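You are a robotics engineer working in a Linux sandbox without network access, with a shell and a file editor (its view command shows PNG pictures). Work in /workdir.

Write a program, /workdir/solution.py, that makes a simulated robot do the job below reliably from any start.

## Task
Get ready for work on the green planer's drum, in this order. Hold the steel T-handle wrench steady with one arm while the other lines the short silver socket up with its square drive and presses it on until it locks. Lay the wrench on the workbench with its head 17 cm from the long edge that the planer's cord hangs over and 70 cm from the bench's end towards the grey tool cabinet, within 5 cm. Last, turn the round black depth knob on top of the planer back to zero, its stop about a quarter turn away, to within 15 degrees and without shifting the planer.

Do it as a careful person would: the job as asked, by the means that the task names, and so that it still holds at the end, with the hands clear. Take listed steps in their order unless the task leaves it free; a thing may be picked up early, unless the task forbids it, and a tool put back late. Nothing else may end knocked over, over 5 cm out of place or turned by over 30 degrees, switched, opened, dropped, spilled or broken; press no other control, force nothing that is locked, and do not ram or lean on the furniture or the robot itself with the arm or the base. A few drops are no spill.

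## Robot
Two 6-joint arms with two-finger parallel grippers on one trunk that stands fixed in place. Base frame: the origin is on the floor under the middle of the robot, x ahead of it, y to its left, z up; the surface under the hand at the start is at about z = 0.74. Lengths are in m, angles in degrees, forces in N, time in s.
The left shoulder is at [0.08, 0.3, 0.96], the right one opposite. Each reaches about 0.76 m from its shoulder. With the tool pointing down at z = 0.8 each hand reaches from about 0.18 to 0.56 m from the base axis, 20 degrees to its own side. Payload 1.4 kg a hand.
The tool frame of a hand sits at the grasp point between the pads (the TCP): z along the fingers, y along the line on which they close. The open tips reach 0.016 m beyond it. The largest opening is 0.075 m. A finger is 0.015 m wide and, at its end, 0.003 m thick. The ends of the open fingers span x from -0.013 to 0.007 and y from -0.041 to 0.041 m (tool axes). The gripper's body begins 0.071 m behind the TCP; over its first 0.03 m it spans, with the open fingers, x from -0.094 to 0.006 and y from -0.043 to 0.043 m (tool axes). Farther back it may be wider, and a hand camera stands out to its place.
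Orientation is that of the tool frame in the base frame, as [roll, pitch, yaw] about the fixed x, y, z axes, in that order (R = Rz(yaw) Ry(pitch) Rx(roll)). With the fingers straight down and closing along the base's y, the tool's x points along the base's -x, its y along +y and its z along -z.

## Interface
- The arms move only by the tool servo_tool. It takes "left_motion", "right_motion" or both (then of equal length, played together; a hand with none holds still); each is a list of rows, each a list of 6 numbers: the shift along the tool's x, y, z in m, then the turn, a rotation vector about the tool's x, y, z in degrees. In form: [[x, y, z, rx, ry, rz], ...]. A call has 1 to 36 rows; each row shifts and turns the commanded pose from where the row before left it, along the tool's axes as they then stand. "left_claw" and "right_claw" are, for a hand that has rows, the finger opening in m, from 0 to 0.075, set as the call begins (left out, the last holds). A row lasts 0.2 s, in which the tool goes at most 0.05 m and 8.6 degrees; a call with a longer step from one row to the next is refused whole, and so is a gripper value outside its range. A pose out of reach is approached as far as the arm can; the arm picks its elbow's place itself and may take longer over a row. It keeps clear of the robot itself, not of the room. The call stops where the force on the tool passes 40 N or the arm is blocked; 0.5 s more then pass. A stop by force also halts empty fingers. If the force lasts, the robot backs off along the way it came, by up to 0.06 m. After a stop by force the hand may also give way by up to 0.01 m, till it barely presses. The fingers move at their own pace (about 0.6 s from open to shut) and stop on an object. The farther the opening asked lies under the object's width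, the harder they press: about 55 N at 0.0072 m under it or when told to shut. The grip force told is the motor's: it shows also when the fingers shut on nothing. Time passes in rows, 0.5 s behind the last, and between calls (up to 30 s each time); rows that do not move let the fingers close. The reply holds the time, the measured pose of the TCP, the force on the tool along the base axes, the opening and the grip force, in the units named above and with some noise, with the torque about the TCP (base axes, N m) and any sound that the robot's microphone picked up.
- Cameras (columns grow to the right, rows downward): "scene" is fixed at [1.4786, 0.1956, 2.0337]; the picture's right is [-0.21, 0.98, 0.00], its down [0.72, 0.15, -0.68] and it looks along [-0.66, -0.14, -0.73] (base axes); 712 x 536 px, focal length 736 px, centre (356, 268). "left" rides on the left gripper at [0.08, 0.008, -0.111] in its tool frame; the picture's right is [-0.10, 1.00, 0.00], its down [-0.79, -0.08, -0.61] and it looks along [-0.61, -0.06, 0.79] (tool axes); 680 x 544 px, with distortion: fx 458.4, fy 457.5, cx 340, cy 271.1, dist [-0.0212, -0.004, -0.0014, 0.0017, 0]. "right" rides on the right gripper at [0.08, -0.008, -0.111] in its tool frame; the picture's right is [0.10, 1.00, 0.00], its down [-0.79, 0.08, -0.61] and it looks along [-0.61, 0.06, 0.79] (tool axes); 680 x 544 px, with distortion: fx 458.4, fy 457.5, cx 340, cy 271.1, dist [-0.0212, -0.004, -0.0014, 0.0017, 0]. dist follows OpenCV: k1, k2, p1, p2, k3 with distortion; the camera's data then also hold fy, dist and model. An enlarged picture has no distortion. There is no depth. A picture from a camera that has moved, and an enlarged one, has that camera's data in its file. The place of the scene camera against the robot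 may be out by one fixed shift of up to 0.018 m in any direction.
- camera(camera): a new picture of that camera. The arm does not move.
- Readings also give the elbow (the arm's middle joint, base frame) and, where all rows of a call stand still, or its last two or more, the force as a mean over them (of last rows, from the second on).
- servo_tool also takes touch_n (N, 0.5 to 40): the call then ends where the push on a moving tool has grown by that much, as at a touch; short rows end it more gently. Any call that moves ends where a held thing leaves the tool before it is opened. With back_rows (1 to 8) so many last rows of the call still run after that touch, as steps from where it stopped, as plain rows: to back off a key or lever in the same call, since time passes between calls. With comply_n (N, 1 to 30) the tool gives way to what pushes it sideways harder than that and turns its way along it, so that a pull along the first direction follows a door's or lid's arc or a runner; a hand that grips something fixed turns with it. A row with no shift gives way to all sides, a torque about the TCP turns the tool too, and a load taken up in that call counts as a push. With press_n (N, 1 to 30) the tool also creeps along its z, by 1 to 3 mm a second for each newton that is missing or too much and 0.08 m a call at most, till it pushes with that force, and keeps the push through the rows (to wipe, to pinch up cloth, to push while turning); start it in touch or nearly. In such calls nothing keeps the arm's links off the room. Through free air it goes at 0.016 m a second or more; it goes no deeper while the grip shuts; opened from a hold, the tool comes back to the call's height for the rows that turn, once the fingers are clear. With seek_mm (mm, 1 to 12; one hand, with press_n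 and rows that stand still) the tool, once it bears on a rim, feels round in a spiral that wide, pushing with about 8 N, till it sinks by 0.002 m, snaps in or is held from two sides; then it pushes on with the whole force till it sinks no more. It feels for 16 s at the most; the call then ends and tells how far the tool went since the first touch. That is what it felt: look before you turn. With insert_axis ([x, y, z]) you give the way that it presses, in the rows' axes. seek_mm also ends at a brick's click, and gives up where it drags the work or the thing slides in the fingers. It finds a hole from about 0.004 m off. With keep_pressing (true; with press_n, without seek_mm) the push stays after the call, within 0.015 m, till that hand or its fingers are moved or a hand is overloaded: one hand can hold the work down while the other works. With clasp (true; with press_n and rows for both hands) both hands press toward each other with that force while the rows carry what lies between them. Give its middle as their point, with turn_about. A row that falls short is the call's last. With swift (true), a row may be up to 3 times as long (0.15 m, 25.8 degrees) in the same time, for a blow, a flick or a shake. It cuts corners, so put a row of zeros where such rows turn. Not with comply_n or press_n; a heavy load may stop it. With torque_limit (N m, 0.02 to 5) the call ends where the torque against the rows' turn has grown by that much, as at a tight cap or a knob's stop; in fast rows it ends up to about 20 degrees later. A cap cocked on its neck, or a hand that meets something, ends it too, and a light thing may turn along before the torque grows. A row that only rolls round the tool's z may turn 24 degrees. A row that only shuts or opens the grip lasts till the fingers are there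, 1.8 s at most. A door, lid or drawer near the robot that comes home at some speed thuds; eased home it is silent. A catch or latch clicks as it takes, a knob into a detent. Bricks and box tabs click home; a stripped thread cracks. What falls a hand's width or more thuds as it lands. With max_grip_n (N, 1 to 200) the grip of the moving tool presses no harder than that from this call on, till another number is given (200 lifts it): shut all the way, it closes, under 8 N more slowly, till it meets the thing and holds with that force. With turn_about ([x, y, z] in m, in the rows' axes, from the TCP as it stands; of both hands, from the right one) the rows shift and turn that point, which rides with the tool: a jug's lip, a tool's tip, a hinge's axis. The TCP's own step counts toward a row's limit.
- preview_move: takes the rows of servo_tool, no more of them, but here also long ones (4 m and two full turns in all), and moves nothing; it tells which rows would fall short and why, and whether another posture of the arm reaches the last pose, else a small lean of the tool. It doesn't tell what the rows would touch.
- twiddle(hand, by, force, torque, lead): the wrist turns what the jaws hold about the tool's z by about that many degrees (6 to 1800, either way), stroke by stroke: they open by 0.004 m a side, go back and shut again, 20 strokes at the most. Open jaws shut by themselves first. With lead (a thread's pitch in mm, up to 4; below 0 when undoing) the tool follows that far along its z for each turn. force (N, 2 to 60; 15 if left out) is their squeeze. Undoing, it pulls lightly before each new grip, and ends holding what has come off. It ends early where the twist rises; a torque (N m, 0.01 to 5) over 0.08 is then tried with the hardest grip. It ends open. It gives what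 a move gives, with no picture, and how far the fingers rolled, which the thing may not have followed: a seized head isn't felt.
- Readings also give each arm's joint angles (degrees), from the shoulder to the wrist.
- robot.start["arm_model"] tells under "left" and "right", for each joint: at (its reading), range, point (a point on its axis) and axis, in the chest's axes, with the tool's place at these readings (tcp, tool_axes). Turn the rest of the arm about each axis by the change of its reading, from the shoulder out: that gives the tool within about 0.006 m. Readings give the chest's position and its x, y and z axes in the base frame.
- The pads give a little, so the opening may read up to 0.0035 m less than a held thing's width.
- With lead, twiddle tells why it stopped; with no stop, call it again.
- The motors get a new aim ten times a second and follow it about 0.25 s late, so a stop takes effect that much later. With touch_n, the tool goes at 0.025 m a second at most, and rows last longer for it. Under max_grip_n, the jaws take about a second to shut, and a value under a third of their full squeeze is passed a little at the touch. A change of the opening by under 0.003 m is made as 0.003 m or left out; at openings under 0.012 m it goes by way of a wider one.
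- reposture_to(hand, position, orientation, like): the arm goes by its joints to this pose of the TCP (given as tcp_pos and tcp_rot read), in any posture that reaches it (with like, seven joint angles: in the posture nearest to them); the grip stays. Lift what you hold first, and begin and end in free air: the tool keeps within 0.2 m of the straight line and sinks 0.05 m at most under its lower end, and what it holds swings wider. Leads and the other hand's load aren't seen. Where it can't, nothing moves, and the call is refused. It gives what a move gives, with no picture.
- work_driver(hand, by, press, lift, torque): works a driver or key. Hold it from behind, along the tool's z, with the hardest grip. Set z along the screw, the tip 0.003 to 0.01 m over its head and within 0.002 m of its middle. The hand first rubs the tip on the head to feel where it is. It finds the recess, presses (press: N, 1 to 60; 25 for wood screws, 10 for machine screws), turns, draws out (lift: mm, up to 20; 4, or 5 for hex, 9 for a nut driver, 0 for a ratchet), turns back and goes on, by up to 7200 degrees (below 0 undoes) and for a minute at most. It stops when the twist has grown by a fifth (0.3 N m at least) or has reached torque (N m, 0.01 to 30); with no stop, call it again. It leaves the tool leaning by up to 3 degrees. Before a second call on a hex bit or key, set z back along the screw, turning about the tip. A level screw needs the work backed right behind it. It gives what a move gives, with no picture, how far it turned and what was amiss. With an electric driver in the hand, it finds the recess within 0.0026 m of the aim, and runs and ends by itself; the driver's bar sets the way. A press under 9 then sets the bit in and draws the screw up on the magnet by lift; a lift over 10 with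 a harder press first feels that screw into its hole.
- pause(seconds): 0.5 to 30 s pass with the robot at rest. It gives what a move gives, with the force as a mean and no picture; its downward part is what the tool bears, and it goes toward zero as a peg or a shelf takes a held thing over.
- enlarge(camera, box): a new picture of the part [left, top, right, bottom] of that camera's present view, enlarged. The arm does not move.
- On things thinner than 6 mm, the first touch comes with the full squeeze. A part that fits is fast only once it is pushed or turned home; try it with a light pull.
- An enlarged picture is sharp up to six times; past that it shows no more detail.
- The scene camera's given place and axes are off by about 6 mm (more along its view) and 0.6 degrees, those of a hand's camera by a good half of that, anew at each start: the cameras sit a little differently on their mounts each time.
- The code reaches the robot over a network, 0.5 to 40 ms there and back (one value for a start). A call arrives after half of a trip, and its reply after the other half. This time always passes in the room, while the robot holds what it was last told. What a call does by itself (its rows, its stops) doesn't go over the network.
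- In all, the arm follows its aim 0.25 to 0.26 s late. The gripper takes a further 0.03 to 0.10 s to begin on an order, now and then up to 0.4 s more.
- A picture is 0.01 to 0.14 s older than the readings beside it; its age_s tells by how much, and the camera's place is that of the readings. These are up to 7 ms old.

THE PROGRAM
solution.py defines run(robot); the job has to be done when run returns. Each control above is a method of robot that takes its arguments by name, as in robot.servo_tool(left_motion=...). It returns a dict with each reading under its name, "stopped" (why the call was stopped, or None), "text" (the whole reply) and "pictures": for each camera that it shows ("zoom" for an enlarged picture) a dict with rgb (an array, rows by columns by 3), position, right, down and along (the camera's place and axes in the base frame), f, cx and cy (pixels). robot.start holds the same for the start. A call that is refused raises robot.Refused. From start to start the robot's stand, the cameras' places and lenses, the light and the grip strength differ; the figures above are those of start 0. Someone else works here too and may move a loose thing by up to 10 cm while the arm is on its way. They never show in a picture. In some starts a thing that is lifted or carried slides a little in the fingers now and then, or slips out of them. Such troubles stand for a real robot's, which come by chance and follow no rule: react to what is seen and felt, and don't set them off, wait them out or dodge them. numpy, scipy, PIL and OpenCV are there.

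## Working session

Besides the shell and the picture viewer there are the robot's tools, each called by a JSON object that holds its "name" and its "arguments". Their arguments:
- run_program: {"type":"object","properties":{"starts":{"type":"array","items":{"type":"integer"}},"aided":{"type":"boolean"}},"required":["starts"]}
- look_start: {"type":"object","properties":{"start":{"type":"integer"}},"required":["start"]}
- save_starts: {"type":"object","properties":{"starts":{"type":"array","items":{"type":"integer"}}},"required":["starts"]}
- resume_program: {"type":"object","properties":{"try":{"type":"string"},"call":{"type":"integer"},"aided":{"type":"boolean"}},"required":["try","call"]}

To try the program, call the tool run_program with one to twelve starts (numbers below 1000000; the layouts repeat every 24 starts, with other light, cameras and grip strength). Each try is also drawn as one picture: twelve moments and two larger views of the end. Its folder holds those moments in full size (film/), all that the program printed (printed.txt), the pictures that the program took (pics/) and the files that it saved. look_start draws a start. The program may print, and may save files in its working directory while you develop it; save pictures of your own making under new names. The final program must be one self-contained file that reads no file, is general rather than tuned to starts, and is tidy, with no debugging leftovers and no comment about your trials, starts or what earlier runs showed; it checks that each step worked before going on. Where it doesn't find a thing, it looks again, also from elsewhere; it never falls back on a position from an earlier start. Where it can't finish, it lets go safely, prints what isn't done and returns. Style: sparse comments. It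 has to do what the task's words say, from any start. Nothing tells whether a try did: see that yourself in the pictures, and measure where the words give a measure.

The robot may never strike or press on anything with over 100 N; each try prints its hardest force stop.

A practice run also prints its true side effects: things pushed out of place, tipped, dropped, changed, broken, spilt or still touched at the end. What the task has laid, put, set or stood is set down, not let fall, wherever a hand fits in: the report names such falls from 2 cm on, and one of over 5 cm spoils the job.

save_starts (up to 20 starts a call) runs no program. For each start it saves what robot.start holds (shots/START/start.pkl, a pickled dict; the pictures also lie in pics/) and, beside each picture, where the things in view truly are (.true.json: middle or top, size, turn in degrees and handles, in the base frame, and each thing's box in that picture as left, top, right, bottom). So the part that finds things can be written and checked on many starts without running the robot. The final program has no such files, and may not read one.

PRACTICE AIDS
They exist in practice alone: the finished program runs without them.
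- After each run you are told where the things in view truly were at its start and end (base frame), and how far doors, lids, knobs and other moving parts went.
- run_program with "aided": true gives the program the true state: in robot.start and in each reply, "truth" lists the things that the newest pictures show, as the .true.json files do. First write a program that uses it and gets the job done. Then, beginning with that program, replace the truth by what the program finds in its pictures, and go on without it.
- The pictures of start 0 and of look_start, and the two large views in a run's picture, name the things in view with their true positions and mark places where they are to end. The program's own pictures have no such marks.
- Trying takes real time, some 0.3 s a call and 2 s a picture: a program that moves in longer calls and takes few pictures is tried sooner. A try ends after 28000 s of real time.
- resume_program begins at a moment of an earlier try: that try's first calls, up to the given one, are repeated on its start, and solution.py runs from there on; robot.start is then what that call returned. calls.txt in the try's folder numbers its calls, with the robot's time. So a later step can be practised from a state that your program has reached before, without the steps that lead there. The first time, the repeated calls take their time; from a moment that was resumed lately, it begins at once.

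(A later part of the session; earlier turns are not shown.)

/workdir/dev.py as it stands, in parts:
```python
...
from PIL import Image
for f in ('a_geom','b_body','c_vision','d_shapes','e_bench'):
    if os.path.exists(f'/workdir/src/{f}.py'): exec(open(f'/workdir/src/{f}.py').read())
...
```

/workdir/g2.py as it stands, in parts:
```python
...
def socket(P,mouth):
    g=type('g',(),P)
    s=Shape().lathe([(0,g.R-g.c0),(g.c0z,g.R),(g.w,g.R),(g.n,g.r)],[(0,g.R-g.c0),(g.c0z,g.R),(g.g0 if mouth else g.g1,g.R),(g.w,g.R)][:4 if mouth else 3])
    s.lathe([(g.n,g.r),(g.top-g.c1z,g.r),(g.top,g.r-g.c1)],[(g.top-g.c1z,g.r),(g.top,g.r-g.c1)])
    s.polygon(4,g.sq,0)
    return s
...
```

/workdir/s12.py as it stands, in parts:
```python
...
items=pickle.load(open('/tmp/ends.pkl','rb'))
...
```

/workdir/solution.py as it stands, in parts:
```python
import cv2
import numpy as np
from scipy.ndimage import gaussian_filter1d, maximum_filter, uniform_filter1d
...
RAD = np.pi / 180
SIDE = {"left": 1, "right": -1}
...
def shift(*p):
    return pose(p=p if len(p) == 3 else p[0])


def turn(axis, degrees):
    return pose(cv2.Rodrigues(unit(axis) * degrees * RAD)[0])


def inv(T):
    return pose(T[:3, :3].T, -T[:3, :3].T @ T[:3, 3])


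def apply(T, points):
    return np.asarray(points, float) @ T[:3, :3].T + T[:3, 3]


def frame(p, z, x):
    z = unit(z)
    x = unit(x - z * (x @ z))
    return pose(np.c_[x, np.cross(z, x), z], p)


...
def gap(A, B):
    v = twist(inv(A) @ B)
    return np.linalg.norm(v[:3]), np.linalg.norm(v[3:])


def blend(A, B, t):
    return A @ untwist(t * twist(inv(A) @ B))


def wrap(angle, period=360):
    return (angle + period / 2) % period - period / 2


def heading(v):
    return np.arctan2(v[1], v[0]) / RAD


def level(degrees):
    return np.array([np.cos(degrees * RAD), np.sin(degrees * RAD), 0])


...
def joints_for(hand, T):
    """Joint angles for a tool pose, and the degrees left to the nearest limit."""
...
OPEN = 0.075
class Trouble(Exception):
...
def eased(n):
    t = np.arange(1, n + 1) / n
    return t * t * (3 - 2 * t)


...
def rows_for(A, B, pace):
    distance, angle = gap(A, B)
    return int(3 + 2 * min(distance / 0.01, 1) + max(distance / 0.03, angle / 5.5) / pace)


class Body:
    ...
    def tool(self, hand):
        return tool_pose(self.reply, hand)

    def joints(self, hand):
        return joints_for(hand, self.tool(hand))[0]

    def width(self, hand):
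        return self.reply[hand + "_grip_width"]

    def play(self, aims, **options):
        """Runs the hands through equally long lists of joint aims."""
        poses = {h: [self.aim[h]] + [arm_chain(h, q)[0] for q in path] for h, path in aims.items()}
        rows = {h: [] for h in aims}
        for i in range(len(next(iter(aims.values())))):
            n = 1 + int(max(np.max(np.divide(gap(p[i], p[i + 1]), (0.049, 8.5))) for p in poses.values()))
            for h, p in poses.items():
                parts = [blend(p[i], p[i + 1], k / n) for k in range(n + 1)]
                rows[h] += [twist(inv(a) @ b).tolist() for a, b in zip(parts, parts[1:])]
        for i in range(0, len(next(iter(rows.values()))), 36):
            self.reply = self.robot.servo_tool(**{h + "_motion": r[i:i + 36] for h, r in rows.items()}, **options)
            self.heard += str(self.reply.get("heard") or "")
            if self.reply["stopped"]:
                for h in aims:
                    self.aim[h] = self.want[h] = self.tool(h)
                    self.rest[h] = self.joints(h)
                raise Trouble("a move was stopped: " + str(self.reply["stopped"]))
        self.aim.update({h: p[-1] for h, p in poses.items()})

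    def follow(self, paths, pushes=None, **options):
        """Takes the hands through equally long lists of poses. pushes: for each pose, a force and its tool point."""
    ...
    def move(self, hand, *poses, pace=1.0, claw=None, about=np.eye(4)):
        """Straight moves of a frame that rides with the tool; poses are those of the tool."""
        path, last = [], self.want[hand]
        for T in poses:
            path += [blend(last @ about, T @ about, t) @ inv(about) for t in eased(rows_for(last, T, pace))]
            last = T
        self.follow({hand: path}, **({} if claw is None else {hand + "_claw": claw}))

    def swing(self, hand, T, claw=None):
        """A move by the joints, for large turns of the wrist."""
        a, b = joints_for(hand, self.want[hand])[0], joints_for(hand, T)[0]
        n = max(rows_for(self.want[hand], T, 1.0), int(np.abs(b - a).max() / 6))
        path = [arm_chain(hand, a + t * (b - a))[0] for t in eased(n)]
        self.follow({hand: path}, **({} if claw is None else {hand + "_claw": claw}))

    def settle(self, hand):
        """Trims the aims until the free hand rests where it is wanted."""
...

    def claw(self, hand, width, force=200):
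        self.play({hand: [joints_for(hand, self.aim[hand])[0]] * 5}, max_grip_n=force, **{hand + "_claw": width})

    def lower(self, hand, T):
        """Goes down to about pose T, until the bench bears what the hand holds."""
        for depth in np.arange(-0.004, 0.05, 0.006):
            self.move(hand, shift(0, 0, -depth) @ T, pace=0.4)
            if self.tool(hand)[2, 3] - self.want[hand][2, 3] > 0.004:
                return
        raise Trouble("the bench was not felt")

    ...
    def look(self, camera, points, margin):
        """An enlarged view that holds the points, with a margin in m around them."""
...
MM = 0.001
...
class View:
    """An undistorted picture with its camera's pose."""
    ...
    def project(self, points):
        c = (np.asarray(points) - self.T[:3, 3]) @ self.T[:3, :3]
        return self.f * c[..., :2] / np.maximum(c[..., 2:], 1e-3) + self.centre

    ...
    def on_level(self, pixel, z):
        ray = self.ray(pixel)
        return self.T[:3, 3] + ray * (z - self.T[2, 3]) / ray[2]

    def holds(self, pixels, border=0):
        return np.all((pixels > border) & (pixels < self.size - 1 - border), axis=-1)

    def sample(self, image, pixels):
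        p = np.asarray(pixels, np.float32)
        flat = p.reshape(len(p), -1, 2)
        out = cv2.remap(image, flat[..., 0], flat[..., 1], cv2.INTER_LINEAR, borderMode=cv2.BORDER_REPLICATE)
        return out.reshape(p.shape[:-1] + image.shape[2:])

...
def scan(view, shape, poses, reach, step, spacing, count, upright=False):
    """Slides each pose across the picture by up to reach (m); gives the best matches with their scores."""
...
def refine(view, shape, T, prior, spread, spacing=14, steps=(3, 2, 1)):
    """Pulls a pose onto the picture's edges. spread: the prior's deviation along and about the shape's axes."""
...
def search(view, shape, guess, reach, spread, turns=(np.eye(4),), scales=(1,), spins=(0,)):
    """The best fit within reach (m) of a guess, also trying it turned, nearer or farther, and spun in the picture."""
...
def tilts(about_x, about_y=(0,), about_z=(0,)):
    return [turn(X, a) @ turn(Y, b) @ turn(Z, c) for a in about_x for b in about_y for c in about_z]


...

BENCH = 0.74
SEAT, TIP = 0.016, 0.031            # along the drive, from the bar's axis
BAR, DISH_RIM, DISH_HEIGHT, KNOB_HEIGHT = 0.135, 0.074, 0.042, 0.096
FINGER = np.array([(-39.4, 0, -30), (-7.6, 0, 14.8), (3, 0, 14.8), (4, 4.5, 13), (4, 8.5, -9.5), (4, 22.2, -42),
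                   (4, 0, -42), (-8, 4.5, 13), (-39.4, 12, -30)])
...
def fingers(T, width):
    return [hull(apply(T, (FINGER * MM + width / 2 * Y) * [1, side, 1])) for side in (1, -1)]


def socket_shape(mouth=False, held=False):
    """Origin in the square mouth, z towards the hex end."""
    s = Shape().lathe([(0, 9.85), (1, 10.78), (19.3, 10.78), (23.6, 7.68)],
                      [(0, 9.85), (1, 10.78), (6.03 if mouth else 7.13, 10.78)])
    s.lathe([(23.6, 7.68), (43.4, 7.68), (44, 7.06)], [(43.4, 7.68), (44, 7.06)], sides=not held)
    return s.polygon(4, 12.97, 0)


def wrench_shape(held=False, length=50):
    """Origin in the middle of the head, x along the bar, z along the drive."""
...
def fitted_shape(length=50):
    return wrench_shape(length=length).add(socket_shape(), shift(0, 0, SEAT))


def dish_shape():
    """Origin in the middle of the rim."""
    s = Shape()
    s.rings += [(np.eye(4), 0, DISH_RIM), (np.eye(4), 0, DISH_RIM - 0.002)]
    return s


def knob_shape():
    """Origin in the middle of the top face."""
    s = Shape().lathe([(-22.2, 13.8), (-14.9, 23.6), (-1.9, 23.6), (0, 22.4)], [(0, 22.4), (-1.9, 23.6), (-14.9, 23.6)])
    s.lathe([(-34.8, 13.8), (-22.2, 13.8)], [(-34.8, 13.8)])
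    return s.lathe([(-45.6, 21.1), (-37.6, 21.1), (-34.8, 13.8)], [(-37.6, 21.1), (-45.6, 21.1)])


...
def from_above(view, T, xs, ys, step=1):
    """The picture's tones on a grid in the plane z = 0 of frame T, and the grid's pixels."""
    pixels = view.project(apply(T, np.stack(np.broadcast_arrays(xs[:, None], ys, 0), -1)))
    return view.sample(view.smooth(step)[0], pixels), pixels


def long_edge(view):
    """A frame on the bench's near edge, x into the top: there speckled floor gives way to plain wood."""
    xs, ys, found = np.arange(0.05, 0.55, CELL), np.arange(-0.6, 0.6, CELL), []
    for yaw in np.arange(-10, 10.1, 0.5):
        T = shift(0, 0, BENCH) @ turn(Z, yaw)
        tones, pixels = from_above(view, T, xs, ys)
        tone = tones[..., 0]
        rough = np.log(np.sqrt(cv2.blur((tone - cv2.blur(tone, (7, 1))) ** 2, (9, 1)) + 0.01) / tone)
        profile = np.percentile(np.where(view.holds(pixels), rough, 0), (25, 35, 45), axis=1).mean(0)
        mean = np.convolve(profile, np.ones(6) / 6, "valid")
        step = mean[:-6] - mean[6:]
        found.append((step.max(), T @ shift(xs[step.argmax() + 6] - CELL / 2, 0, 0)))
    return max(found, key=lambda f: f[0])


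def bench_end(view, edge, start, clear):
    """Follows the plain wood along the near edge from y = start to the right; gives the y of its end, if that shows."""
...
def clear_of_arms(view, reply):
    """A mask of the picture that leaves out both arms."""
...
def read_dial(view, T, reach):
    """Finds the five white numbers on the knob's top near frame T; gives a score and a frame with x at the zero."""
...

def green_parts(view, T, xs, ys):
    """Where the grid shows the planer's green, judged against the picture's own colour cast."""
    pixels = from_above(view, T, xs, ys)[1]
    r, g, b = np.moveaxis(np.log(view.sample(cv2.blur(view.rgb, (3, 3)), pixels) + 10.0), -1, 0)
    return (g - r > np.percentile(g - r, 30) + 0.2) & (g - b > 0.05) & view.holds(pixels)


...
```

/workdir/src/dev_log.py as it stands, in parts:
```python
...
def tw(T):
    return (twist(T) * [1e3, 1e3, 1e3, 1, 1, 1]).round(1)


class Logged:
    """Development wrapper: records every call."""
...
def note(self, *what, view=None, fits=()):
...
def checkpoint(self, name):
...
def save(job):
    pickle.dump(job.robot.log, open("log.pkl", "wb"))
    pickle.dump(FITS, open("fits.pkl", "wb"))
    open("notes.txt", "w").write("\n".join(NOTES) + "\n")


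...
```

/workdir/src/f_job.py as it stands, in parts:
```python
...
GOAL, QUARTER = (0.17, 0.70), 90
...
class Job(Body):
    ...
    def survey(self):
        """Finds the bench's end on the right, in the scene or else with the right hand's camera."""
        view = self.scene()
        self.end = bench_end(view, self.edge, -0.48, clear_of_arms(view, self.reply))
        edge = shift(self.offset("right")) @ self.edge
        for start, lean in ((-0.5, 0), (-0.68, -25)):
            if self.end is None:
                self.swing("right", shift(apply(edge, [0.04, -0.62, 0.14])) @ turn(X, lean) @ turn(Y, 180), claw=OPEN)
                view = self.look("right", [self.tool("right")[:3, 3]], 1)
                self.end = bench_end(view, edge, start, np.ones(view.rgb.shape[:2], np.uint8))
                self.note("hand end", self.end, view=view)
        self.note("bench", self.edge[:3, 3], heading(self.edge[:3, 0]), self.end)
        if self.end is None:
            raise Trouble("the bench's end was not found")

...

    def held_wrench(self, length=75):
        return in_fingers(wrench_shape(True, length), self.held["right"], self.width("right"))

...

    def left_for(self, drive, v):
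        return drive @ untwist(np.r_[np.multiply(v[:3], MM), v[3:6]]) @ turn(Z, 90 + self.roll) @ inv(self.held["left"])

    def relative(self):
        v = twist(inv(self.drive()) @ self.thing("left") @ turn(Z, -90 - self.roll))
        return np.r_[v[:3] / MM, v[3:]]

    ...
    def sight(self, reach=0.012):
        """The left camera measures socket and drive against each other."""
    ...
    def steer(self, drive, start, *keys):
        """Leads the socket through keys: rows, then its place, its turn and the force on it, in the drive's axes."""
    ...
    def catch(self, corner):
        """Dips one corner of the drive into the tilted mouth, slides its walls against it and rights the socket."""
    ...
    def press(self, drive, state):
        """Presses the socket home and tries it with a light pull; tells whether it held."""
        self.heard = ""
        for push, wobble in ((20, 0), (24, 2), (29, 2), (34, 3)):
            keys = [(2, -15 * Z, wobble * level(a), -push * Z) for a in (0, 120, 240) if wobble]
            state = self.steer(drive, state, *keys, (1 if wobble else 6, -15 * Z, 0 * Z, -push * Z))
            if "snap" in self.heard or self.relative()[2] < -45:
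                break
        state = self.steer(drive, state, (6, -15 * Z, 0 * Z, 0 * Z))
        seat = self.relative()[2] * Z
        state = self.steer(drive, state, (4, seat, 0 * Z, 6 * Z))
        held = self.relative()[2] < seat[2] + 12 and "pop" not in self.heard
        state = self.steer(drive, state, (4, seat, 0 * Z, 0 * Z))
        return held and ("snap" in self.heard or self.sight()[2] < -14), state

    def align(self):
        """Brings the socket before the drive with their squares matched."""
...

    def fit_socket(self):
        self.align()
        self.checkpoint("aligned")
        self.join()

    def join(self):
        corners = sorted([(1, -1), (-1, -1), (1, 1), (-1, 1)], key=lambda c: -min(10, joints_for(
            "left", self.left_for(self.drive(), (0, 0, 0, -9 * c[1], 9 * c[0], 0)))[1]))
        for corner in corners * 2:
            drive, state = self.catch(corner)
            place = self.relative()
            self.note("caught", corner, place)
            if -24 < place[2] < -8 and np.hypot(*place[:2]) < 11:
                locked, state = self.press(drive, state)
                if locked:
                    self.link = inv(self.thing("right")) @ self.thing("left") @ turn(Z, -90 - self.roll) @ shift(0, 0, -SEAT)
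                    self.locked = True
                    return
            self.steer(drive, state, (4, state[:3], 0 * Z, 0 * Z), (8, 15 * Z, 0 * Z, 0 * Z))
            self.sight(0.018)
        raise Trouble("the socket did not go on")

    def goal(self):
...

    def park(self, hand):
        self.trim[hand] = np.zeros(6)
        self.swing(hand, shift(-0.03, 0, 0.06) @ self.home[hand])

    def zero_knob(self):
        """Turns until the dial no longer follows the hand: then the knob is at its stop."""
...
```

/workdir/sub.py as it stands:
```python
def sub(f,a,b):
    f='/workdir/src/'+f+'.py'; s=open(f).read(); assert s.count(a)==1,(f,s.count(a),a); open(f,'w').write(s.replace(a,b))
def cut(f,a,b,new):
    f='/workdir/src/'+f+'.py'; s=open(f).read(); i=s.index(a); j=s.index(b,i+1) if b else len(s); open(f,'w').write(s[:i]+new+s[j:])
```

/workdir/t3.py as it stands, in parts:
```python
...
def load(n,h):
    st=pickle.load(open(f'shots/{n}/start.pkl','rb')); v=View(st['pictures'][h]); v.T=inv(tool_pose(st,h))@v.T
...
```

```bash
cd /workdir && rm -rf /tmp/src_bak3 && cp -r src /tmp/src_bak3 && cp src/f_job.py old/f_job_v3.py && python - <<'E'
exec(open('sub.py').read())
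sub('a_geom','import cv2\n','import re\nfrom contextlib import suppress\n\nimport cv2\n')
sub('b_body','''            self.reply = self.robot.servo_tool(**{h + "_motion": r[i:i + 36] for h, r in rows.items()}, **options)
            self.heard += str(self.reply.get("heard") or "")
            if self.reply["stopped"]:
                for h in aims:
                    self.aim[h] = self.want[h] = self.tool(h)
                    self.rest[h] = self.joints(h)
                raise Trouble("a move was stopped: " + str(self.reply["stopped"]))
''','''            self.take_in(self.robot.servo_tool(**{h + "_motion": r[i:i + 36] for h, r in rows.items()}, **options))
            if self.reply["stopped"] or "would meet" in self.reply["text"]:
                for h in aims:
                    self.aim[h] = self.want[h] = self.tool(h)
                    self.rest[h] = self.joints(h)
                raise Trouble(f"a move was stopped: {self.reply['stopped'] or 'the robot is in its own way'}")
''')
sub('b_body','''    def play(self''','''    def take_in(self, reply):
        self.reply = reply
        self.heard += str(reply.get("heard") or "")

    def play(self''')
cut('b_body','        for depth in np.arange(-0.004','        raise Trouble("the bench','''        lags = []
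        for depth in np.arange(-0.006, 0.05, 0.006):
            self.move(hand, shift(0, 0, -depth) @ T, pace=0.4)
            lags.append(self.tool(hand)[2, 3] - self.want[hand][2, 3])
            if lags[-1] > max(min(lags), 0) + 0.004:
                return
''')
E
cat > src/f_find.py <<'E'


# ---------------------------------------------------------------- finding things

def bar_pose(place, yaw, roll):
    """A wrench with a level bar. At roll 180 its drive hangs down; at 90 and 270 it lies on its side."""
    return shift(place) @ turn(Z, yaw) @ turn(X, roll)


def bar_angles(W):
    yaw = heading(W[:3, 0])
    return yaw, np.arctan2(-W[:3, 2] @ level(yaw + 90), W[2, 2]) / RAD % 360


def lying(place, azimuth, up=1):
    """A socket on its side, with its hex end towards the azimuth."""
    return frame(place, level(azimuth), up * Z)


def bench_grid(z, pitch):
    return [np.array([x, y, z]) for x in np.arange(0.2 + pitch / 2, 0.8, pitch) for y in np.arange(-0.65 + pitch / 2, 0.65, pitch)]


def sweep(view, shape, z, turns=(np.eye(4),), spacing=3, count=3, coarseness=0.115):
    """The best matches of a shape anywhere on the level z that the view shows."""
    pitch = coarseness * (view.T[2, 3] - BENCH)
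    places = [p for p in bench_grid(z, pitch) if view.holds(view.project(p), -pitch / 2 * view.f / np.linalg.norm(p - view.T[:3, 3]))]
    return scan(view, shape, [shift(p) @ T for p in places for T in turns], 0.73 * pitch, 1, spacing, count, True)


def match_wrench(view, shape_of, z, rolls):
    """Looks for the head with stubs of its bar, then tries the whole bar."""
    found, whole = [], shape_of(length=100)
    turns = [bar_pose(0 * Z, yaw, roll) for yaw in range(90, 270, 10) for roll in rolls]
    for head, W in sweep(view, shape_of(length=28), z, turns, coarseness=0.155):
        yaw, roll = bar_angles(W)
        poses = [bar_pose(W[:3, 3], yaw + a, roll + b) for a in range(-10, 11) for b in (-10, 0, 10)]
        for bar, W in scan(view, whole, poses, 0.003, 1, 3, 1, True):
            found.append(((head + bar + refine(view, whole, W, W, [0.003] * 3 + [6, 1, 2], 4, (2, 1)).score) / 3, W))
    return found


class Finder(Body):
    """Places are given in the scene camera's reckoning; each arm's own differs from it by an offset."""

    def __init__(self, robot):
        super().__init__(robot)
        self.offsets, self.doubts, self.upset = [(None, np.zeros(3))], [], False
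        self.edge, self.end = long_edge(self.views["scene"]), None

    def offset(self, hand):
        common = np.median([o for _, o in self.offsets], 0)
        own = [o for h, o in self.offsets if h == hand and np.linalg.norm((o - common)[:2]) < 0.03]
        return (own[-1] if own else common) * [1, 1, 0]

    def scene(self):
        return View(self.robot.camera(camera="scene")["pictures"]["scene"])

    def close_view(self, hand, points, margin):
        view = self.look(hand, points, margin)
        view.covers += fingers(self.tool(hand), self.width(hand))
        return view

    def view_from(self, hand, T):
        self.swing(hand, T, claw=OPEN)
        view = self.close_view(hand, [T[:3, 3]], 1)
        view.T = shift(-self.offset(hand)) @ view.T
        return view

    def tiles(self, hints):
        """Enlarged scene views around the hints, then all over the bench, without repeats."""
        views = []
        for p in list(hints) + bench_grid(BENCH, 0.25):
            if self.views["scene"].holds(self.views["scene"].project(p)) and not any(v.holds(v.project(p), 90) for v in views):
                views.append(self.look("scene", [p], 0.18))
                yield views[-1]

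    def outlooks(self):
        """Views of the bench from the robot's side, through the free hands' cameras."""
        for hand in self.free():
            views = [self.view_from(hand, shift(x, y * SIDE[hand], 1.0) @ turn(Y, 185)) for x, y in ((0.25, 0.35), (0.27, 0.1))]
            self.park(hand)
            yield from views

    def hunt(self, name, hints, match, sure):
        """Goes through views till a match is sure; a fair one is left for a hand's camera to judge."""
        found = [(0, None)]
        for views in (self.tiles(hints), self.outlooks()):
            for view in views:
                for score, T in match(view):
                    far = min([0.3] + [np.linalg.norm(T[:3, 3] - p) for p in hints])
                    doubts = sum(np.linalg.norm(T[:3, 3] - p) < 0.03 for p in self.doubts)
                    found.append((score - 0.3 * far - 0.04 * doubts, T))
                score, T = max(found, key=lambda f: f[0])
                self.note("hunt", name, score, None if T is None else tw(T), view=view)
                if score > sure:
                    return T
            if score > 0.8 * sure:
                return T
        raise Trouble(f"the {name} was not found")

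    def likely_places(self, shape, z, spacing):
        return [T[:3, 3] for _, T in sweep(self.scene(), shape, z, spacing=spacing, count=4)]

    def find_socket(self, hints=()):
        def match(view):
            fallen = sweep(view, shape, BENCH + RADIUS, [lying(0 * Z, a) for a in range(0, 360, 12)]) if self.upset else []
            return sweep(view, shape, BENCH) + fallen

        shape = socket_shape()
        return self.hunt("socket", hints or self.likely_places(shape, BENCH, 2), match, 0.36)

    def find_wrench(self):
        def match(view):
            fallen = match_wrench(view, wrench_shape, BENCH + RADIUS, (90, 270)) if self.upset else []
            return match_wrench(view, wrench_shape, RIM + 0.006, (160, 180, 200)) + fallen

        return self.hunt("wrench", self.likely_places(dish_shape(), RIM, 4), match, 0.39)

    def find_fitted(self):
        return self.hunt("wrench", [self.goal()], lambda view: match_wrench(view, fitted_shape, BENCH + RADIUS, (90, 270)), 0.37)

    def find_dish(self):
        return self.hunt("dish", self.likely_places(dish_shape(), RIM, 4), lambda view: sweep(view, dish_shape(), RIM), 0.3)[:3, 3]

    def find_dial(self, hint=None):
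        """The depth knob's top, with x at its zero."""
        if hint is None:
            hint = self.hunt("depth knob", [planer_place(self.scene())],
                             lambda view: [read_dial(view, shift(view.on_level(view.size / 2, KNOB_TOP)), 0.24)], 2.0)[:3, 3]
        view = self.look("scene", [hint], 0.05)
        score, dial = read_dial(view, shift(hint), 0.02)
        self.note("dial", score, dial[:3, 3], heading(dial[:3, 0]), view=view, fits=[(knob_shape(), dial)])
        if score < 1.7:
            raise Trouble("the depth knob's dial was not seen")
        return dial

    def survey(self):
        """Finds the bench's end on the right, in the scene or else with the right hand's camera."""
        view = self.scene()
        self.end = bench_end(view, self.edge, -0.48, clear_of_arms(view, self.reply))
        for start, lean in ((-0.5, 0), (-0.68, -25)):
            if self.end is None:
                view = self.view_from("right", shift(apply(self.edge, [0.04, -0.62, 0.14]) + self.offset("right")) @ turn(X, lean) @ turn(Y, 180))
                self.end = bench_end(view, self.edge, start, np.ones(view.rgb.shape[:2], np.uint8))
                self.note("hand end", self.end, view=view)
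        self.note("bench", self.edge[:3, 3], heading(self.edge[:3, 0]), self.end)
        if self.end is None:
            raise Trouble("the bench's end was not found")

    def goal(self):
        return apply(self.edge, [FROM_EDGE, self.end + FROM_END, 0])

    def spot(self, hand, shape, guess, reach, least, spread, turns):
        """Where a thing lies as the hand's camera sees it. spread: how far it may be turned about its axes."""
        view = self.close_view(hand, apply(guess, [(0, 0, 0.02)]), reach + 0.03)
        depth = min(reach, 0.02) / np.linalg.norm(guess[:3, 3] - view.T[:3, 3])
        fit = search(view, shape, guess, reach, (0.008, 0.008, 0.008, *spread), turns, (1 - depth, 1, 1 + depth))
        self.note("spot", hand, fit.score, tw(inv(guess) @ fit.T), view=view, fits=[(shape, fit.T)])
        if fit.score < least:
            self.doubts.append(guess[:3, 3] - self.offset(hand))
            raise Trouble("the hand's camera does not see what it is to take")
        return fit.T
E
cat > src/g_hands.py <<'E'


# ---------------------------------------------------------------- taking and putting down

PAD = shift(-0.0045, 0, 0.007)      # the middle of the finger pads, in the tool frame
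WEIGHT = {"socket": 0, "wrench": 4.0}


def socket_grip(slant):
    return PAD @ turn(Y, slant) @ turn(X, 180) @ shift(0, 0, -0.039)


def head_grip(slant):
    return PAD @ turn(Y, slant) @ shift(0, 0, 0.003)


def bar_grip(roll=90, slant=26):
    """From above and beside the head of a wrench on its side, with the drive a little up."""
    return PAD @ shift(0, 0, 0.001) @ turn(Y, slant) @ turn(X, -94 if roll < 180 else 94) @ shift(0.045, 0, 0)


def in_fingers(shape, grip, width):
    shape.hulls += fingers(inv(grip), width)
    return shape


def room(hand, T):
    """The least of what a pose leaves the joints (degrees), and the hand from the robot's beam and the bench (mm)."""
    camera, heel = apply(T, [(0.08, 0, -0.111), (-0.094, 0, -0.071)])
    return min(joints_for(hand, T)[1], min(max(camera[0] - 0.195, camera[2] - 0.86), camera[2] - BENCH - 0.035, heel[2] - BENCH) / MM)


def easiest(choices, goals, enough=15):
    """The first choice that leaves enough room, else the one that leaves most. goals gives its hand and tool poses."""
    def least_room(choice):
        hand, *poses = goals(*choice)
        return min(enough, *(room(hand, U) for T in poses for U in (T, shift(0, 0, 0.07) @ T)))

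    best = max(choices, key=least_room)
    if least_room(best) < 0:
        raise Trouble("no grip is in reach")
    return best


class Handler(Finder):
    def __init__(self, robot):
        super().__init__(robot)
        self.holds = {}

    def thing(self, hand):
        return self.tool(hand) @ self.held[hand]

    def hold(self, hand, name, grip):
        self.holds[hand], self.held[hand], self.load[hand] = name, grip, (WEIGHT[name], grip[:3, 3])

    def forget(self, hand):
        del self.holds[hand], self.held[hand]
        self.load[hand] = (0, np.zeros(3))

    def grasp(self, hand, name, shape, guess, tool_for, looks, least, widths):
        """Closes in on a thing look by look and grips it; gives where it was. looks: reach, stand-off, spread, turns."""
        for reach, back, spread, turns in looks:
            guess = self.spot(hand, shape, guess, reach, least, spread, turns)
            T = tool_for(guess)
            self.move(hand, *([T @ shift(0, 0, -0.05)] if reach > 0.03 else []), T @ shift(0, 0, -back))
            self.settle(hand)
        self.claw(hand, 0)
        self.note(name, "width", self.width(hand), tw(inv(self.want[hand]) @ self.tool(hand)))
        if not widths[0] < self.width(hand) < widths[1]:
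            raise Trouble(f"the {name} was missed")
        return guess

    def take_socket(self, S, hands):
        """Takes the socket by its neck, standing or lying; gives the hand."""
        def posed(hand, azimuth, slant):
            p = S[:3, 3] + self.offset(hand)
            return shift(p) @ turn(Z, azimuth + 180) if standing else lying(p, heading(S[:3, 2]), np.sign(slant))

        standing = S[2, 2] > 0.7
        usual = {"left": ((40, 30), (-55, -35, -75, -10)), "right": ((20, 35, 5), (0, 25, -25, 50))}
        choices = ([(h, a, s) for h in hands for s in usual[h][0] for a in usual[h][1]] if standing else
                   [(h, 0, s) for s in (-60, 60, 120, 95) for h in hands])
        hand, azimuth, slant = easiest(choices, lambda h, a, s: (h, posed(h, a, s) @ inv(socket_grip(s))), 15 if standing else 12)
        guess, grip = posed(hand, azimuth, slant), socket_grip(slant)
        self.note("socket grip", hand, azimuth, slant, room(hand, guess @ inv(grip)))
        self.swing(hand, guess @ inv(grip) @ shift(0, 0, -0.065), claw=0.045)
        near = tilts((-3, 3), (-3, 3))
        first = ((1.5, 1.5, 0.01), near) if standing else ((8, 2, 0.01), tilts(range(-12, 13, 6)))
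        seen = self.grasp(hand, "socket", socket_shape(), guess, lambda U: frame(U[:3, 3], U[:3, 2], guess[:3, 0]) @ inv(grip),
                          [(0.07, 0.012, *first), (0.012, 0, (4, 4, 0.01), near)], 0.4, (0.012, 0.017))
        self.offsets.append((hand, seen[:3, 3] - S[:3, 3]))
        self.hold(hand, "socket", grip)
        self.move(hand, shift(0, 0, 0.08) @ self.want[hand])
        return hand

    def take_head(self, W):
        """The right hand takes the wrench off the dish by its head."""
        def tool_for(W, slant, roll, swivel=0):
            return bar_pose(W[:3, 3], bar_angles(W)[0] + swivel, roll) @ inv(head_grip(slant))

        yaw, roll = bar_angles(W)
        guess = bar_pose(W[:3, 3] + self.offset("right"), yaw, np.clip(roll, 165, 195))
        slant, roll = easiest([(s, r) for s in (25, 35, 45) for r in (180, 172)], lambda s, r: ("right", tool_for(guess, s, r)))
        self.swing("right", tool_for(guess, slant, roll, 35 if yaw % 360 < 165 else 0) @ shift(0, 0, -0.085), claw=0.05)
        looks = [(0.05, 0.015, (6, 6, 4), tilts(range(-14, 15, 7), (0,), (-4, 0, 4))), (0.012, 0, (6, 6, 4), tilts((0,), (0,), (-3, 0, 3)))]
        seen = self.grasp("right", "wrench", wrench_shape(), guess, lambda U: tool_for(U, slant, roll), looks, 0.35, (0.018, 0.024))
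        self.offsets.append(("right", seen[:3, 3] - W[:3, 3]))
        self.hold("right", "wrench", head_grip(slant))
        self.move("right", shift(0, 0, 0.07) @ self.want["right"], pace=0.7)

    def take_bar(self, W, shape):
        """Takes a wrench that lies on the bench by its bar; gives the hand."""
        def posed(hand, flip):
            return shift(self.offset(hand)) @ W @ turn(Z, flip)

        def tool_for(U, slant):
            yaw, roll = bar_angles(U)
            return bar_pose(U[:3, 3], yaw, 90 if roll < 180 else 270) @ inv(bar_grip(roll, slant))

        choices = [(h, flip, s) for s in (26, 10) for h in self.free() for flip in (0, 180)]
        hand, flip, slant = easiest(choices, lambda h, flip, s: (h, tool_for(posed(h, flip), s)))
        guess = posed(hand, flip)
        self.note("bar grip", hand, flip, slant)
        self.swing(hand, tool_for(guess, slant) @ shift(0, 0, -0.07), claw=0.03)
        looks = [(reach, back, (5, 3, 3), tilts((-8, 0, 8), (-4, 0, 4))) for reach, back in ((0.05, 0.02), (0.012, 0))]
        seen = self.grasp(hand, "bar", shape, guess, lambda U: tool_for(U, slant), looks, 0.35, (0.009, 0.015))
        self.offsets.append((hand, seen[:3, 3] - W[:3, 3]))
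        self.hold(hand, "wrench", bar_grip(bar_angles(guess)[1], slant))
        self.move(hand, shift(0, 0, 0.08) @ self.want[hand], pace=0.7)
        return hand

    def carry_wrench(self, hand, place, yaw, roll):
        """Keeps the sliding bar level on the way."""
        W = self.want[hand] @ self.held[hand]
        start, end = np.r_[W[:3, 3], bar_angles(W)], np.r_[place, yaw, roll]
        start[3] %= 360
        lean = inv(bar_pose(start[:3], *start[3:])) @ W
        steps = [(start + t * (end - start), t) for t in eased(rows_for(W, bar_pose(place, yaw, roll), 0.7))]
        path = [bar_pose(s[:3], *s[3:]) @ blend(lean, np.eye(4), t) @ inv(self.held[hand]) for s, t in steps]
        self.note("carry margin", min(room(hand, T) for T in path))
        self.follow({hand: path})

    def set_down(self, hand, T, width):
        """Lowers what the hand holds to about tool pose T, lets go and withdraws."""
        self.move(hand, shift(0, 0, 0.02) @ T, pace=0.7)
        self.settle(hand)
        self.lower(hand, T)
        self.note("down", self.thing(hand)[:3, 3], self.want[hand][2, 3] - self.tool(hand)[2, 3])
        self.load[hand] = (0, np.zeros(3))
        self.move(hand, shift(0, 0, self.tool(hand)[2, 3] - self.want[hand][2, 3] - 0.001) @ self.want[hand])
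        self.withdraw(hand, width)

    def withdraw(self, hand, width):
        self.claw(hand, width)
        if hand in self.held:
            self.forget(hand)
        self.move(hand, shift(0, 0, 0.03) @ self.want[hand] @ shift(0, 0, -0.06))
        self.trim[hand] = np.zeros(6)

    def stand_socket(self, hand):
        """Stands the socket between the arms; one that is held askew is laid there for a better grip. Gives the place."""
        def tool_for(azimuth):
            if abs(slant) > 80:
                return lying(place + RADIUS * Z, azimuth) @ inv(self.held[hand])
            return shift(place) @ turn(Z, azimuth + 180) @ turn(Y, np.clip(slant, -48, 48) - slant) @ inv(self.held[hand])

        place = apply(self.edge, [0.16, 0.05, 0]) + self.offset(hand)
        slant = np.arctan2(-self.held[hand][0, 2], -self.held[hand][2, 2]) / RAD
        azimuths = (90, -75) if abs(slant) > 80 else sorted(range(-180, 180, 15), key=lambda a: abs(a + 60 * SIDE[hand]))
        T = tool_for(*easiest([(a,) for a in azimuths], lambda a: (hand, tool_for(a))))
        self.note("stand", hand, slant, tw(T), room(hand, T))
        self.swing(hand, shift(0, 0, 0.09) @ T)
        self.set_down(hand, T, 0.045)
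        return place

    def rest_wrench(self, hand):
        """Lays the wrench across the dish, where it hangs with its drive down."""
        place = self.find_dish() + self.offset(hand) + 0.014 * Z
        by_head = abs(self.held[hand][1, 2]) < 0.5
        roll = 180 if by_head else bar_angles(self.want[hand] @ self.held[hand])[1]
        yaw, = easiest([(135,), (150,), (120,)], lambda yaw: (hand, bar_pose(place, yaw, roll) @ inv(self.held[hand])))
        self.carry_wrench(hand, place + 0.06 * Z, yaw, roll)
        self.set_down(hand, bar_pose(place, yaw, roll) @ inv(self.held[hand]), 0.045 if by_head else 0.03)
        self.park(hand)

    def empty_hands(self):
        if len(self.held) == 2:
            self.swing("left", shift(0, 0, 0.08) @ self.home["left"])
        for hand in ("right", "left"):
            if self.holds.get(hand) == "wrench":
                self.rest_wrench(hand)
            elif hand in self.holds:
                self.stand_socket(hand)
                self.park(hand)
E
python - <<'E'
s=open('/workdir/old/f_job_v3.py').read()
def part(a,b): i=s.index('    def '+a); return s[i:s.index('    def '+b,i)]
fit=part('held_wrench','fit_socket')
out='''

# ---------------------------------------------------------------- pressing the socket on

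class Fitter(Handler):
    """The right hand holds the wrench and the left the socket. Places by the drive are in mm, along its axes."""

    def __init__(self, robot):
        super().__init__(robot)
        self.link, self.roll = np.eye(4), 0

'''+fit+'''    def join(self):
        corners = sorted([(1, -1), (-1, -1), (1, 1), (-1, 1)], key=lambda c: -min(10, joints_for(
            "left", self.left_for(self.drive(), (0, 0, 0, -9 * c[1], 9 * c[0], 0)))[1]))
        for corner in corners:
            drive, state = self.catch(corner)
            place = self.relative()
            self.note("caught", corner, place)
            if -24 < place[2] < -8 and np.hypot(*place[:2]) < 11:
                locked, state = self.press(drive, state)
                if locked:
                    self.held["left"] = self.held["left"] @ turn(Z, -90 - self.roll) @ shift(0, 0, -SEAT)
                    self.holds["left"], self.link = "wrench", inv(self.thing("right")) @ self.thing("left")
                    return
            self.steer(drive, state, (4, state[:3], 0 * Z, 0 * Z), (8, 15 * Z, 0 * Z, 0 * Z))
            self.sight(0.018)
        raise Trouble("the socket did not go on")
'''
open('/workdir/src/h_fit.py','w').write(out)
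E
cat > src/i_job.py <<'E'


# ---------------------------------------------------------------- the job

TRIES = 8


class Job(Fitter):
    def __init__(self, robot):
        super().__init__(robot)
        self.locked = self.laid = self.zeroed = False
        self.first_heading, self.misfits = None, 0

    def get_socket(self):
        """Brings the socket into the left hand; from the right side, or fallen, it is first stood between the arms."""
        S = self.find_socket()
        for _ in range(4):
            if S[2, 2] > 0.7 and S[1, 3] > -0.06:
                return self.take_socket(S, ["left"])
            self.swing("left", shift(-0.05, 0.12, 0.04) @ self.home["left"])
            hand = self.take_socket(S, ["right"] if S[2, 2] > 0.7 else SIDE)
            place = self.stand_socket(hand)
            if self.end is None and hand == "right":
                self.survey()
            self.park(hand)
            S = self.find_socket([place - self.offset(hand)])
            self.offsets.append((hand, place - S[:3, 3]))
        raise Trouble("the socket does not stay standing")

    def get_wrench(self):
        self.swing("left", shift(0, 0, 0.08) @ self.home["left"])
        if self.end is None:
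            self.survey()
        for _ in range(3):
            W = self.find_wrench()
            if W[2, 3] > RIM:
                return self.take_head(W)
            self.rest_wrench(self.take_bar(W, wrench_shape(length=75)))
        raise Trouble("the wrench does not stay on the dish")

    def assemble(self):
        if self.holds.get("left") != "socket" or self.misfits > 1:
            self.empty_hands()
            self.misfits = 0
            self.get_socket()
            self.checkpoint("socket")
        if "right" in self.held and abs(self.held["right"][1, 2]) > 0.5:
            self.rest_wrench("right")
        if "right" not in self.held:
            self.get_wrench()
        self.carry_wrench("right", (0.47, 0.04, 0.96), 172, 90)
        self.settle("right")
        self.checkpoint("wrench")
        self.misfits += 1
        self.align()
        self.join()
        self.locked = True
        self.checkpoint("fitted")

    def hand_over(self):
        """The left hand leaves the socket and takes the bar, so that the lock bears no weight."""
        grip, W = bar_grip(), self.thing("right") @ self.link
        if "left" in self.held:
            self.claw("left", 0.045)
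            self.forget("left")
            self.move("left", shift(0.03 * W[:3, 2]) @ self.want["left"] @ shift(0, 0, -0.04))
            self.trim["left"] = np.zeros(6)
        self.swing("left", shift(0.07 * W[:3, 2]) @ W @ inv(grip) @ shift(0, 0, -0.07), claw=0.03)
        self.move("left", W @ inv(grip) @ shift(0, 0, -0.05))
        shape = in_fingers(fitted_shape(75), self.held["right"], self.width("right"))
        looks = [(reach, back, (3, 3, 3), tilts((0,), (-4, 0, 4), (-4, 0, 4))) for reach, back in ((0.025, 0.02), (0.012, 0))]
        self.grasp("left", "bar", shape, W, lambda U: U @ inv(grip), looks, 0.3, (0.009, 0.015))
        self.hold("left", "wrench", grip)
        self.load["right"] = (0, np.zeros(3))
        self.follow({h: [self.want[h]] * 3 for h in SIDE})
        self.claw("right", 0.036)
        self.forget("right")
        self.move("right", self.want["right"] @ shift(0, 0, -0.07))
        self.park("right")

    def lay_wrench(self):
        if "right" in self.held and abs(self.held["right"][1, 2]) < 0.5:
            self.hand_over()
        W = None if self.held else self.find_fitted()
        for tolerance in (0.025, 0.035, 0.045):
            hand = next(iter(self.held)) if self.held else self.take_bar(W, fitted_shape(75))
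            roll = 84 if bar_angles(self.thing(hand))[1] < 180 else 276
            W = bar_pose(self.goal() + self.offset(hand) + 0.022 * Z, 176, roll) @ shift(0, 0, -MIDDLE)
            self.carry_wrench(hand, W[:3, 3] + 0.045 * Z, 176, roll)
            self.set_down(hand, W @ inv(self.held[hand]), 0.026)
            self.park(hand)
            self.laid = True
            W = self.find_fitted()
            miss = np.linalg.norm((apply(W, MIDDLE * Z) - self.goal())[:2])
            self.note("laid", (apply(W, MIDDLE * Z) - self.goal()) * 1000, self.heard)
            self.laid = miss < tolerance
            if self.laid:
                return self.checkpoint("laid")
        raise Trouble("the wrench does not lie in its place")

    def turn_knob(self, place, angle):
        """Turns the knob clockwise in strokes, with a grip light enough to slip at its stop."""
        def tool_for(azimuth, slant, height=0):
            return shift(place + height * Z) @ turn(Z, azimuth) @ turn(Y, 180 - slant) @ inv(PAD)

        strokes = int(angle / 52) + 1
        arc = angle / strokes
        first, slant = easiest([(a, s) for s in (25, 32, 40, 50) for a in (25, 15, 35)],
                               lambda a, s: ("left", tool_for(a, s, -0.01), tool_for(a - arc, s, -0.01)))
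        self.note("knob grip", first, slant, arc)
        self.swing("left", tool_for(first, slant, 0.07), claw=0.064)
        for stroke in range(strokes):
            for reach, height in ((0.05, 0.022), (0.012, -0.006))[stroke > 0:]:
                place = self.spot("left", knob_shape(), shift(place), reach, 0.3, (3, 3, 0.01), tilts((-3, 3), (-3, 3)))[:3, 3]
                self.move("left", tool_for(first, slant, height))
                self.settle("left")
            self.claw("left", 0, 9)
            self.note("knob width", self.width("left"), tw(inv(self.want["left"]) @ self.tool("left")))
            if not 0.042 < self.width("left") < 0.051:
                raise Trouble("the knob was missed")
            self.follow({"left": [tool_for(first - t * arc, slant, -0.006) for t in eased(int(5 + arc / 3))]})
            self.note("turned", tw(inv(self.want["left"]) @ self.tool("left")), self.reply["left_force"], self.reply["left_ft_torque"], self.heard)
            self.claw("left", 0.064)
            self.move("left", shift(0, 0, 0.028) @ self.want["left"])
            if stroke + 1 < strokes:
                self.follow({"left": [tool_for(first - (1 - t) * arc, slant, 0.022) for t in eased(int(5 + arc / 5))]})
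        self.move("left", shift(0, 0, 0.06) @ self.want["left"])
        self.park("left")

    def zero_knob(self):
        """Turns until the dial no longer follows the hand: then the knob is at its stop."""
        dial = self.find_dial()
        if self.first_heading is None:
            self.first_heading = heading(dial[:3, 0])
        turned = wrap(self.first_heading - heading(dial[:3, 0]))
        for _ in range(4):
            self.turn_knob(dial[:3, 3] + self.offset("left"), max(QUARTER + 6 - turned, 18))
            dial = self.find_dial(dial[:3, 3])
            before, turned = turned, wrap(self.first_heading - heading(dial[:3, 0]))
            if abs(turned - before) < 5 and turned > QUARTER / 2:
                self.zeroed = True
                return
        raise Trouble("the knob did not come to its stop")

    def regain(self):
        """After a trouble: feels what the hands still hold, and brings them clear of each other and the bench."""
        self.upset = True
        self.take_in(self.robot.pause(seconds=1.5))
        for hand in [h for h in self.held if self.width(h) < 0.008]:
            self.forget(hand)
        sounds = re.findall("snap|pop", self.heard)
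        if sounds and (sounds[-1] == "pop" or self.holds.get("left") != "socket"):
            self.locked = sounds[-1] == "snap"
        if len(self.held) == 2 and not self.locked:
            self.move("left", shift(0.05 * self.thing("right")[:3, 2]) @ self.want["left"], pace=0.5)
        for hand in self.free():
            if gap(self.want[hand], self.home[hand])[0] > 0.07 or self.width(hand) < 0.008:
                with suppress(Trouble):
                    self.withdraw(hand, min(max(self.width(hand) + 0.016, 0.03), OPEN))
                self.park(hand)

    def remaining(self):
        steps = ((self.locked, "pressing the socket on", self.assemble), (self.laid, "laying the wrench in its place", self.lay_wrench),
                 (self.zeroed, "turning the depth knob to zero", self.zero_knob))
        return [(name, step) for done, name, step in steps if not done]


def run(robot):
    job = Job(robot)
    setbacks, troubles = 0, (Trouble, robot.Refused, ValueError)
    while job.remaining() and setbacks < TRIES:
        name, step = job.remaining()[0]
        try:
            step()
        except troubles as trouble:
            print(f"While {name}: {trouble}")
            job.note("TROUBLE", name, trouble)
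            setbacks += 1
            with suppress(*troubles):
                job.regain()
    if job.remaining():
        for _ in range(2):
            with suppress(*troubles):
                job.empty_hands()
        print("Not done:", "; ".join(name for name, _ in job.remaining()))
E
python - <<'E'
exec(open('/workdir/sub.py').read())
sub('d_shapes','''BENCH = 0.74
SEAT, TIP = 0.016, 0.031            # along the drive, from the bar's axis
BAR, DISH_RIM, DISH_HEIGHT, KNOB_HEIGHT = 0.135, 0.074, 0.042, 0.096
''','''FROM_EDGE, FROM_END, QUARTER = 0.17, 0.70, 90
BENCH = 0.74
RIM, KNOB_TOP = BENCH + 0.042, BENCH + 0.096
MIDDLE, SEAT, TIP = 0.007, 0.016, 0.031      # along the drive from the bar's axis: the head's middle, its shoulder, its end
RADIUS, BAR, DISH = 0.0108, 0.135, 0.074     # half the size of head and socket, of the bar and of the dish
''')
sub('d_shapes','(np.eye(4), 0, DISH_RIM), (np.eye(4), 0, DISH_RIM - 0.002)','(np.eye(4), 0, DISH), (np.eye(4), 0, DISH - 0.002)')
sub('e_bench','''CELL / 2, 0, 0)))
    return max(found, key=lambda f: f[0])''','''CELL / 2, 0, 0)))
    return max(found, key=lambda f: f[0])[1]''')
cut('e_bench','def green_parts',None,'''def planer_place(view):
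    """Where most of the planer's green is, judged against the picture's own colour cast."""
    xs, ys = np.arange(0.2, 0.9, 0.005), np.arange(-0.7, 0.7, 0.005)
    pixels = from_above(view, shift(0, 0, BENCH + 0.07), xs, ys)[1]
    r, g, b = np.moveaxis(np.log(view.sample(cv2.blur(view.rgb, (3, 3)), pixels) + 10.0), -1, 0)
    green = (g - r > np.percentile(g - r, 30) + 0.2) & (g - b > 0.05) & view.holds(pixels)
    i, j = np.unravel_index(cv2.GaussianBlur(green.astype(np.float32), (0, 0), 14).argmax(), green.shape)
    return np.array([xs[i], ys[j], KNOB_TOP])
''')
sub('b_body','''        self.heard = ""
''','''        self.held, self.heard = {}, ""
''')
sub('b_body','''    def take_in(''','''    def free(self):
        return [h for h in SIDE if h not in self.held]

    def take_in(''')
sub('b_body','''    def claw(self''','''    def park(self, hand):
        self.trim[hand] = np.zeros(6)
        self.swing(hand, shift(-0.03, 0, 0.06) @ self.home[hand])

    def claw(self''')
E
rm src/f_job.py
cat > src/x_main.py <<'E'


final_run, PlainJob, JOBS = run, Job, []


def run(robot):
    global Job
    def Job(r):
        JOBS.append(PlainJob(Logged(r)))
        return JOBS[-1]
    try:
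        final_run(robot)
    finally:
        save(JOBS[-1])
E
cat > mk.sh <<'E'
cd /workdir; cat src/[a-i]_*.py src/dev_log.py src/${1:-x_main}.py > solution.py; python -m py_compile solution.py
E
sh mk.sh; python -m pyflakes solution.py 2>&1 | head
```

```text
python3.13: No module named pyflakes
```

```bash
cd /workdir && python - <<'E'
exec(open('/workdir/sub.py').read())
sub('h_fit','''                    self.held["left"] = self.held["left"] @ turn(Z, -90 - self.roll) @ shift(0, 0, -SEAT)
                    self.holds["left"], self.link = "wrench", inv(self.thing("right")) @ self.thing("left")
                    return
''','''                    self.link = inv(self.thing("right")) @ self.thing("left") @ self.seated()
                    return
            self.heard = ""
''')
sub('h_fit','''    def left_for(self''','''    def seated(self):
        """The wrench's pose in the frame of the locked socket."""
        return turn(Z, -90 - self.roll) @ shift(0, 0, -SEAT)

    def left_for(self''')
sub('h_fit','''        self.heard = ""
        for push''','''        for push''')
sub('h_fit','''        for corner in corners:
''','''        for corner in corners:
            self.heard = ""
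''')
sub('h_fit','''                    return
            self.heard = ""
''','''                    return
            self.heard = ""
''')
sub('g_hands','''    def hold(self''','''    def by_head(self, hand):
        return self.holds.get(hand) == "wrench" and abs(self.held[hand][1, 2]) < 0.5

    def hold(self''')
sub('g_hands','''        by_head = abs(self.held[hand][1, 2]) < 0.5
        roll = 180 if by_head else''','''        roll = 180 if self.by_head(hand) else''')
sub('g_hands','0.045 if by_head else 0.03','self.width(hand) + 0.02')
sub('i_job','''"right" in self.held and abs(self.held["right"][1, 2]) > 0.5''','''"right" in self.held and not self.by_head("right")''')
sub('i_job','''"right" in self.held and abs(self.held["right"][1, 2]) < 0.5''','''self.by_head("right")''')
sub('i_job','''        sounds = re.findall("snap|pop", self.heard)
        if sounds and (sounds[-1] == "pop" or self.holds.get("left") != "socket"):
            self.locked = sounds[-1] == "snap"
''','''        self.listen()
        if self.locked and self.holds == {"left": "socket"}:
            self.hold("left", "wrench", self.held["left"] @ self.seated())
''')
sub('i_job','''    def regain(self):''','''    def listen(self):
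        """The socket's lock snaps as it takes and pops as it lets go."""
        for sound in re.findall("snap|pop", self.heard)[-1:]:
            self.locked = sound == "snap"

    def regain(self):''')
sub('i_job','''            self.park(hand)
            self.laid = True
''','''            self.park(hand)
            self.listen()
            if not self.locked:
                raise Trouble("the socket came loose")
            self.laid = True
''')
sub('i_job','''        self.locked = True
''','''        self.locked, self.misfits = True, 0
''')
E
sh mk.sh; sed -n '/def join/,$p' src/h_fit.py
```

```text
    def join(self):
        corners = sorted([(1, -1), (-1, -1), (1, 1), (-1, 1)], key=lambda c: -min(10, joints_for(
            "left", self.left_for(self.drive(), (0, 0, 0, -9 * c[1], 9 * c[0], 0)))[1]))
        for corner in corners:
            self.heard = ""
            drive, state = self.catch(corner)
            place = self.relative()
            self.note("caught", corner, place)
            if -24 < place[2] < -8 and np.hypot(*place[:2]) < 11:
                locked, state = self.press(drive, state)
                if locked:
                    self.link = inv(self.thing("right")) @ self.thing("left") @ self.seated()
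                    return
            self.heard = ""
            self.steer(drive, state, (4, state[:3], 0 * Z, 0 * Z), (8, 15 * Z, 0 * Z, 0 * Z))
            self.sight(0.018)
        raise Trouble("the socket did not go on")
```

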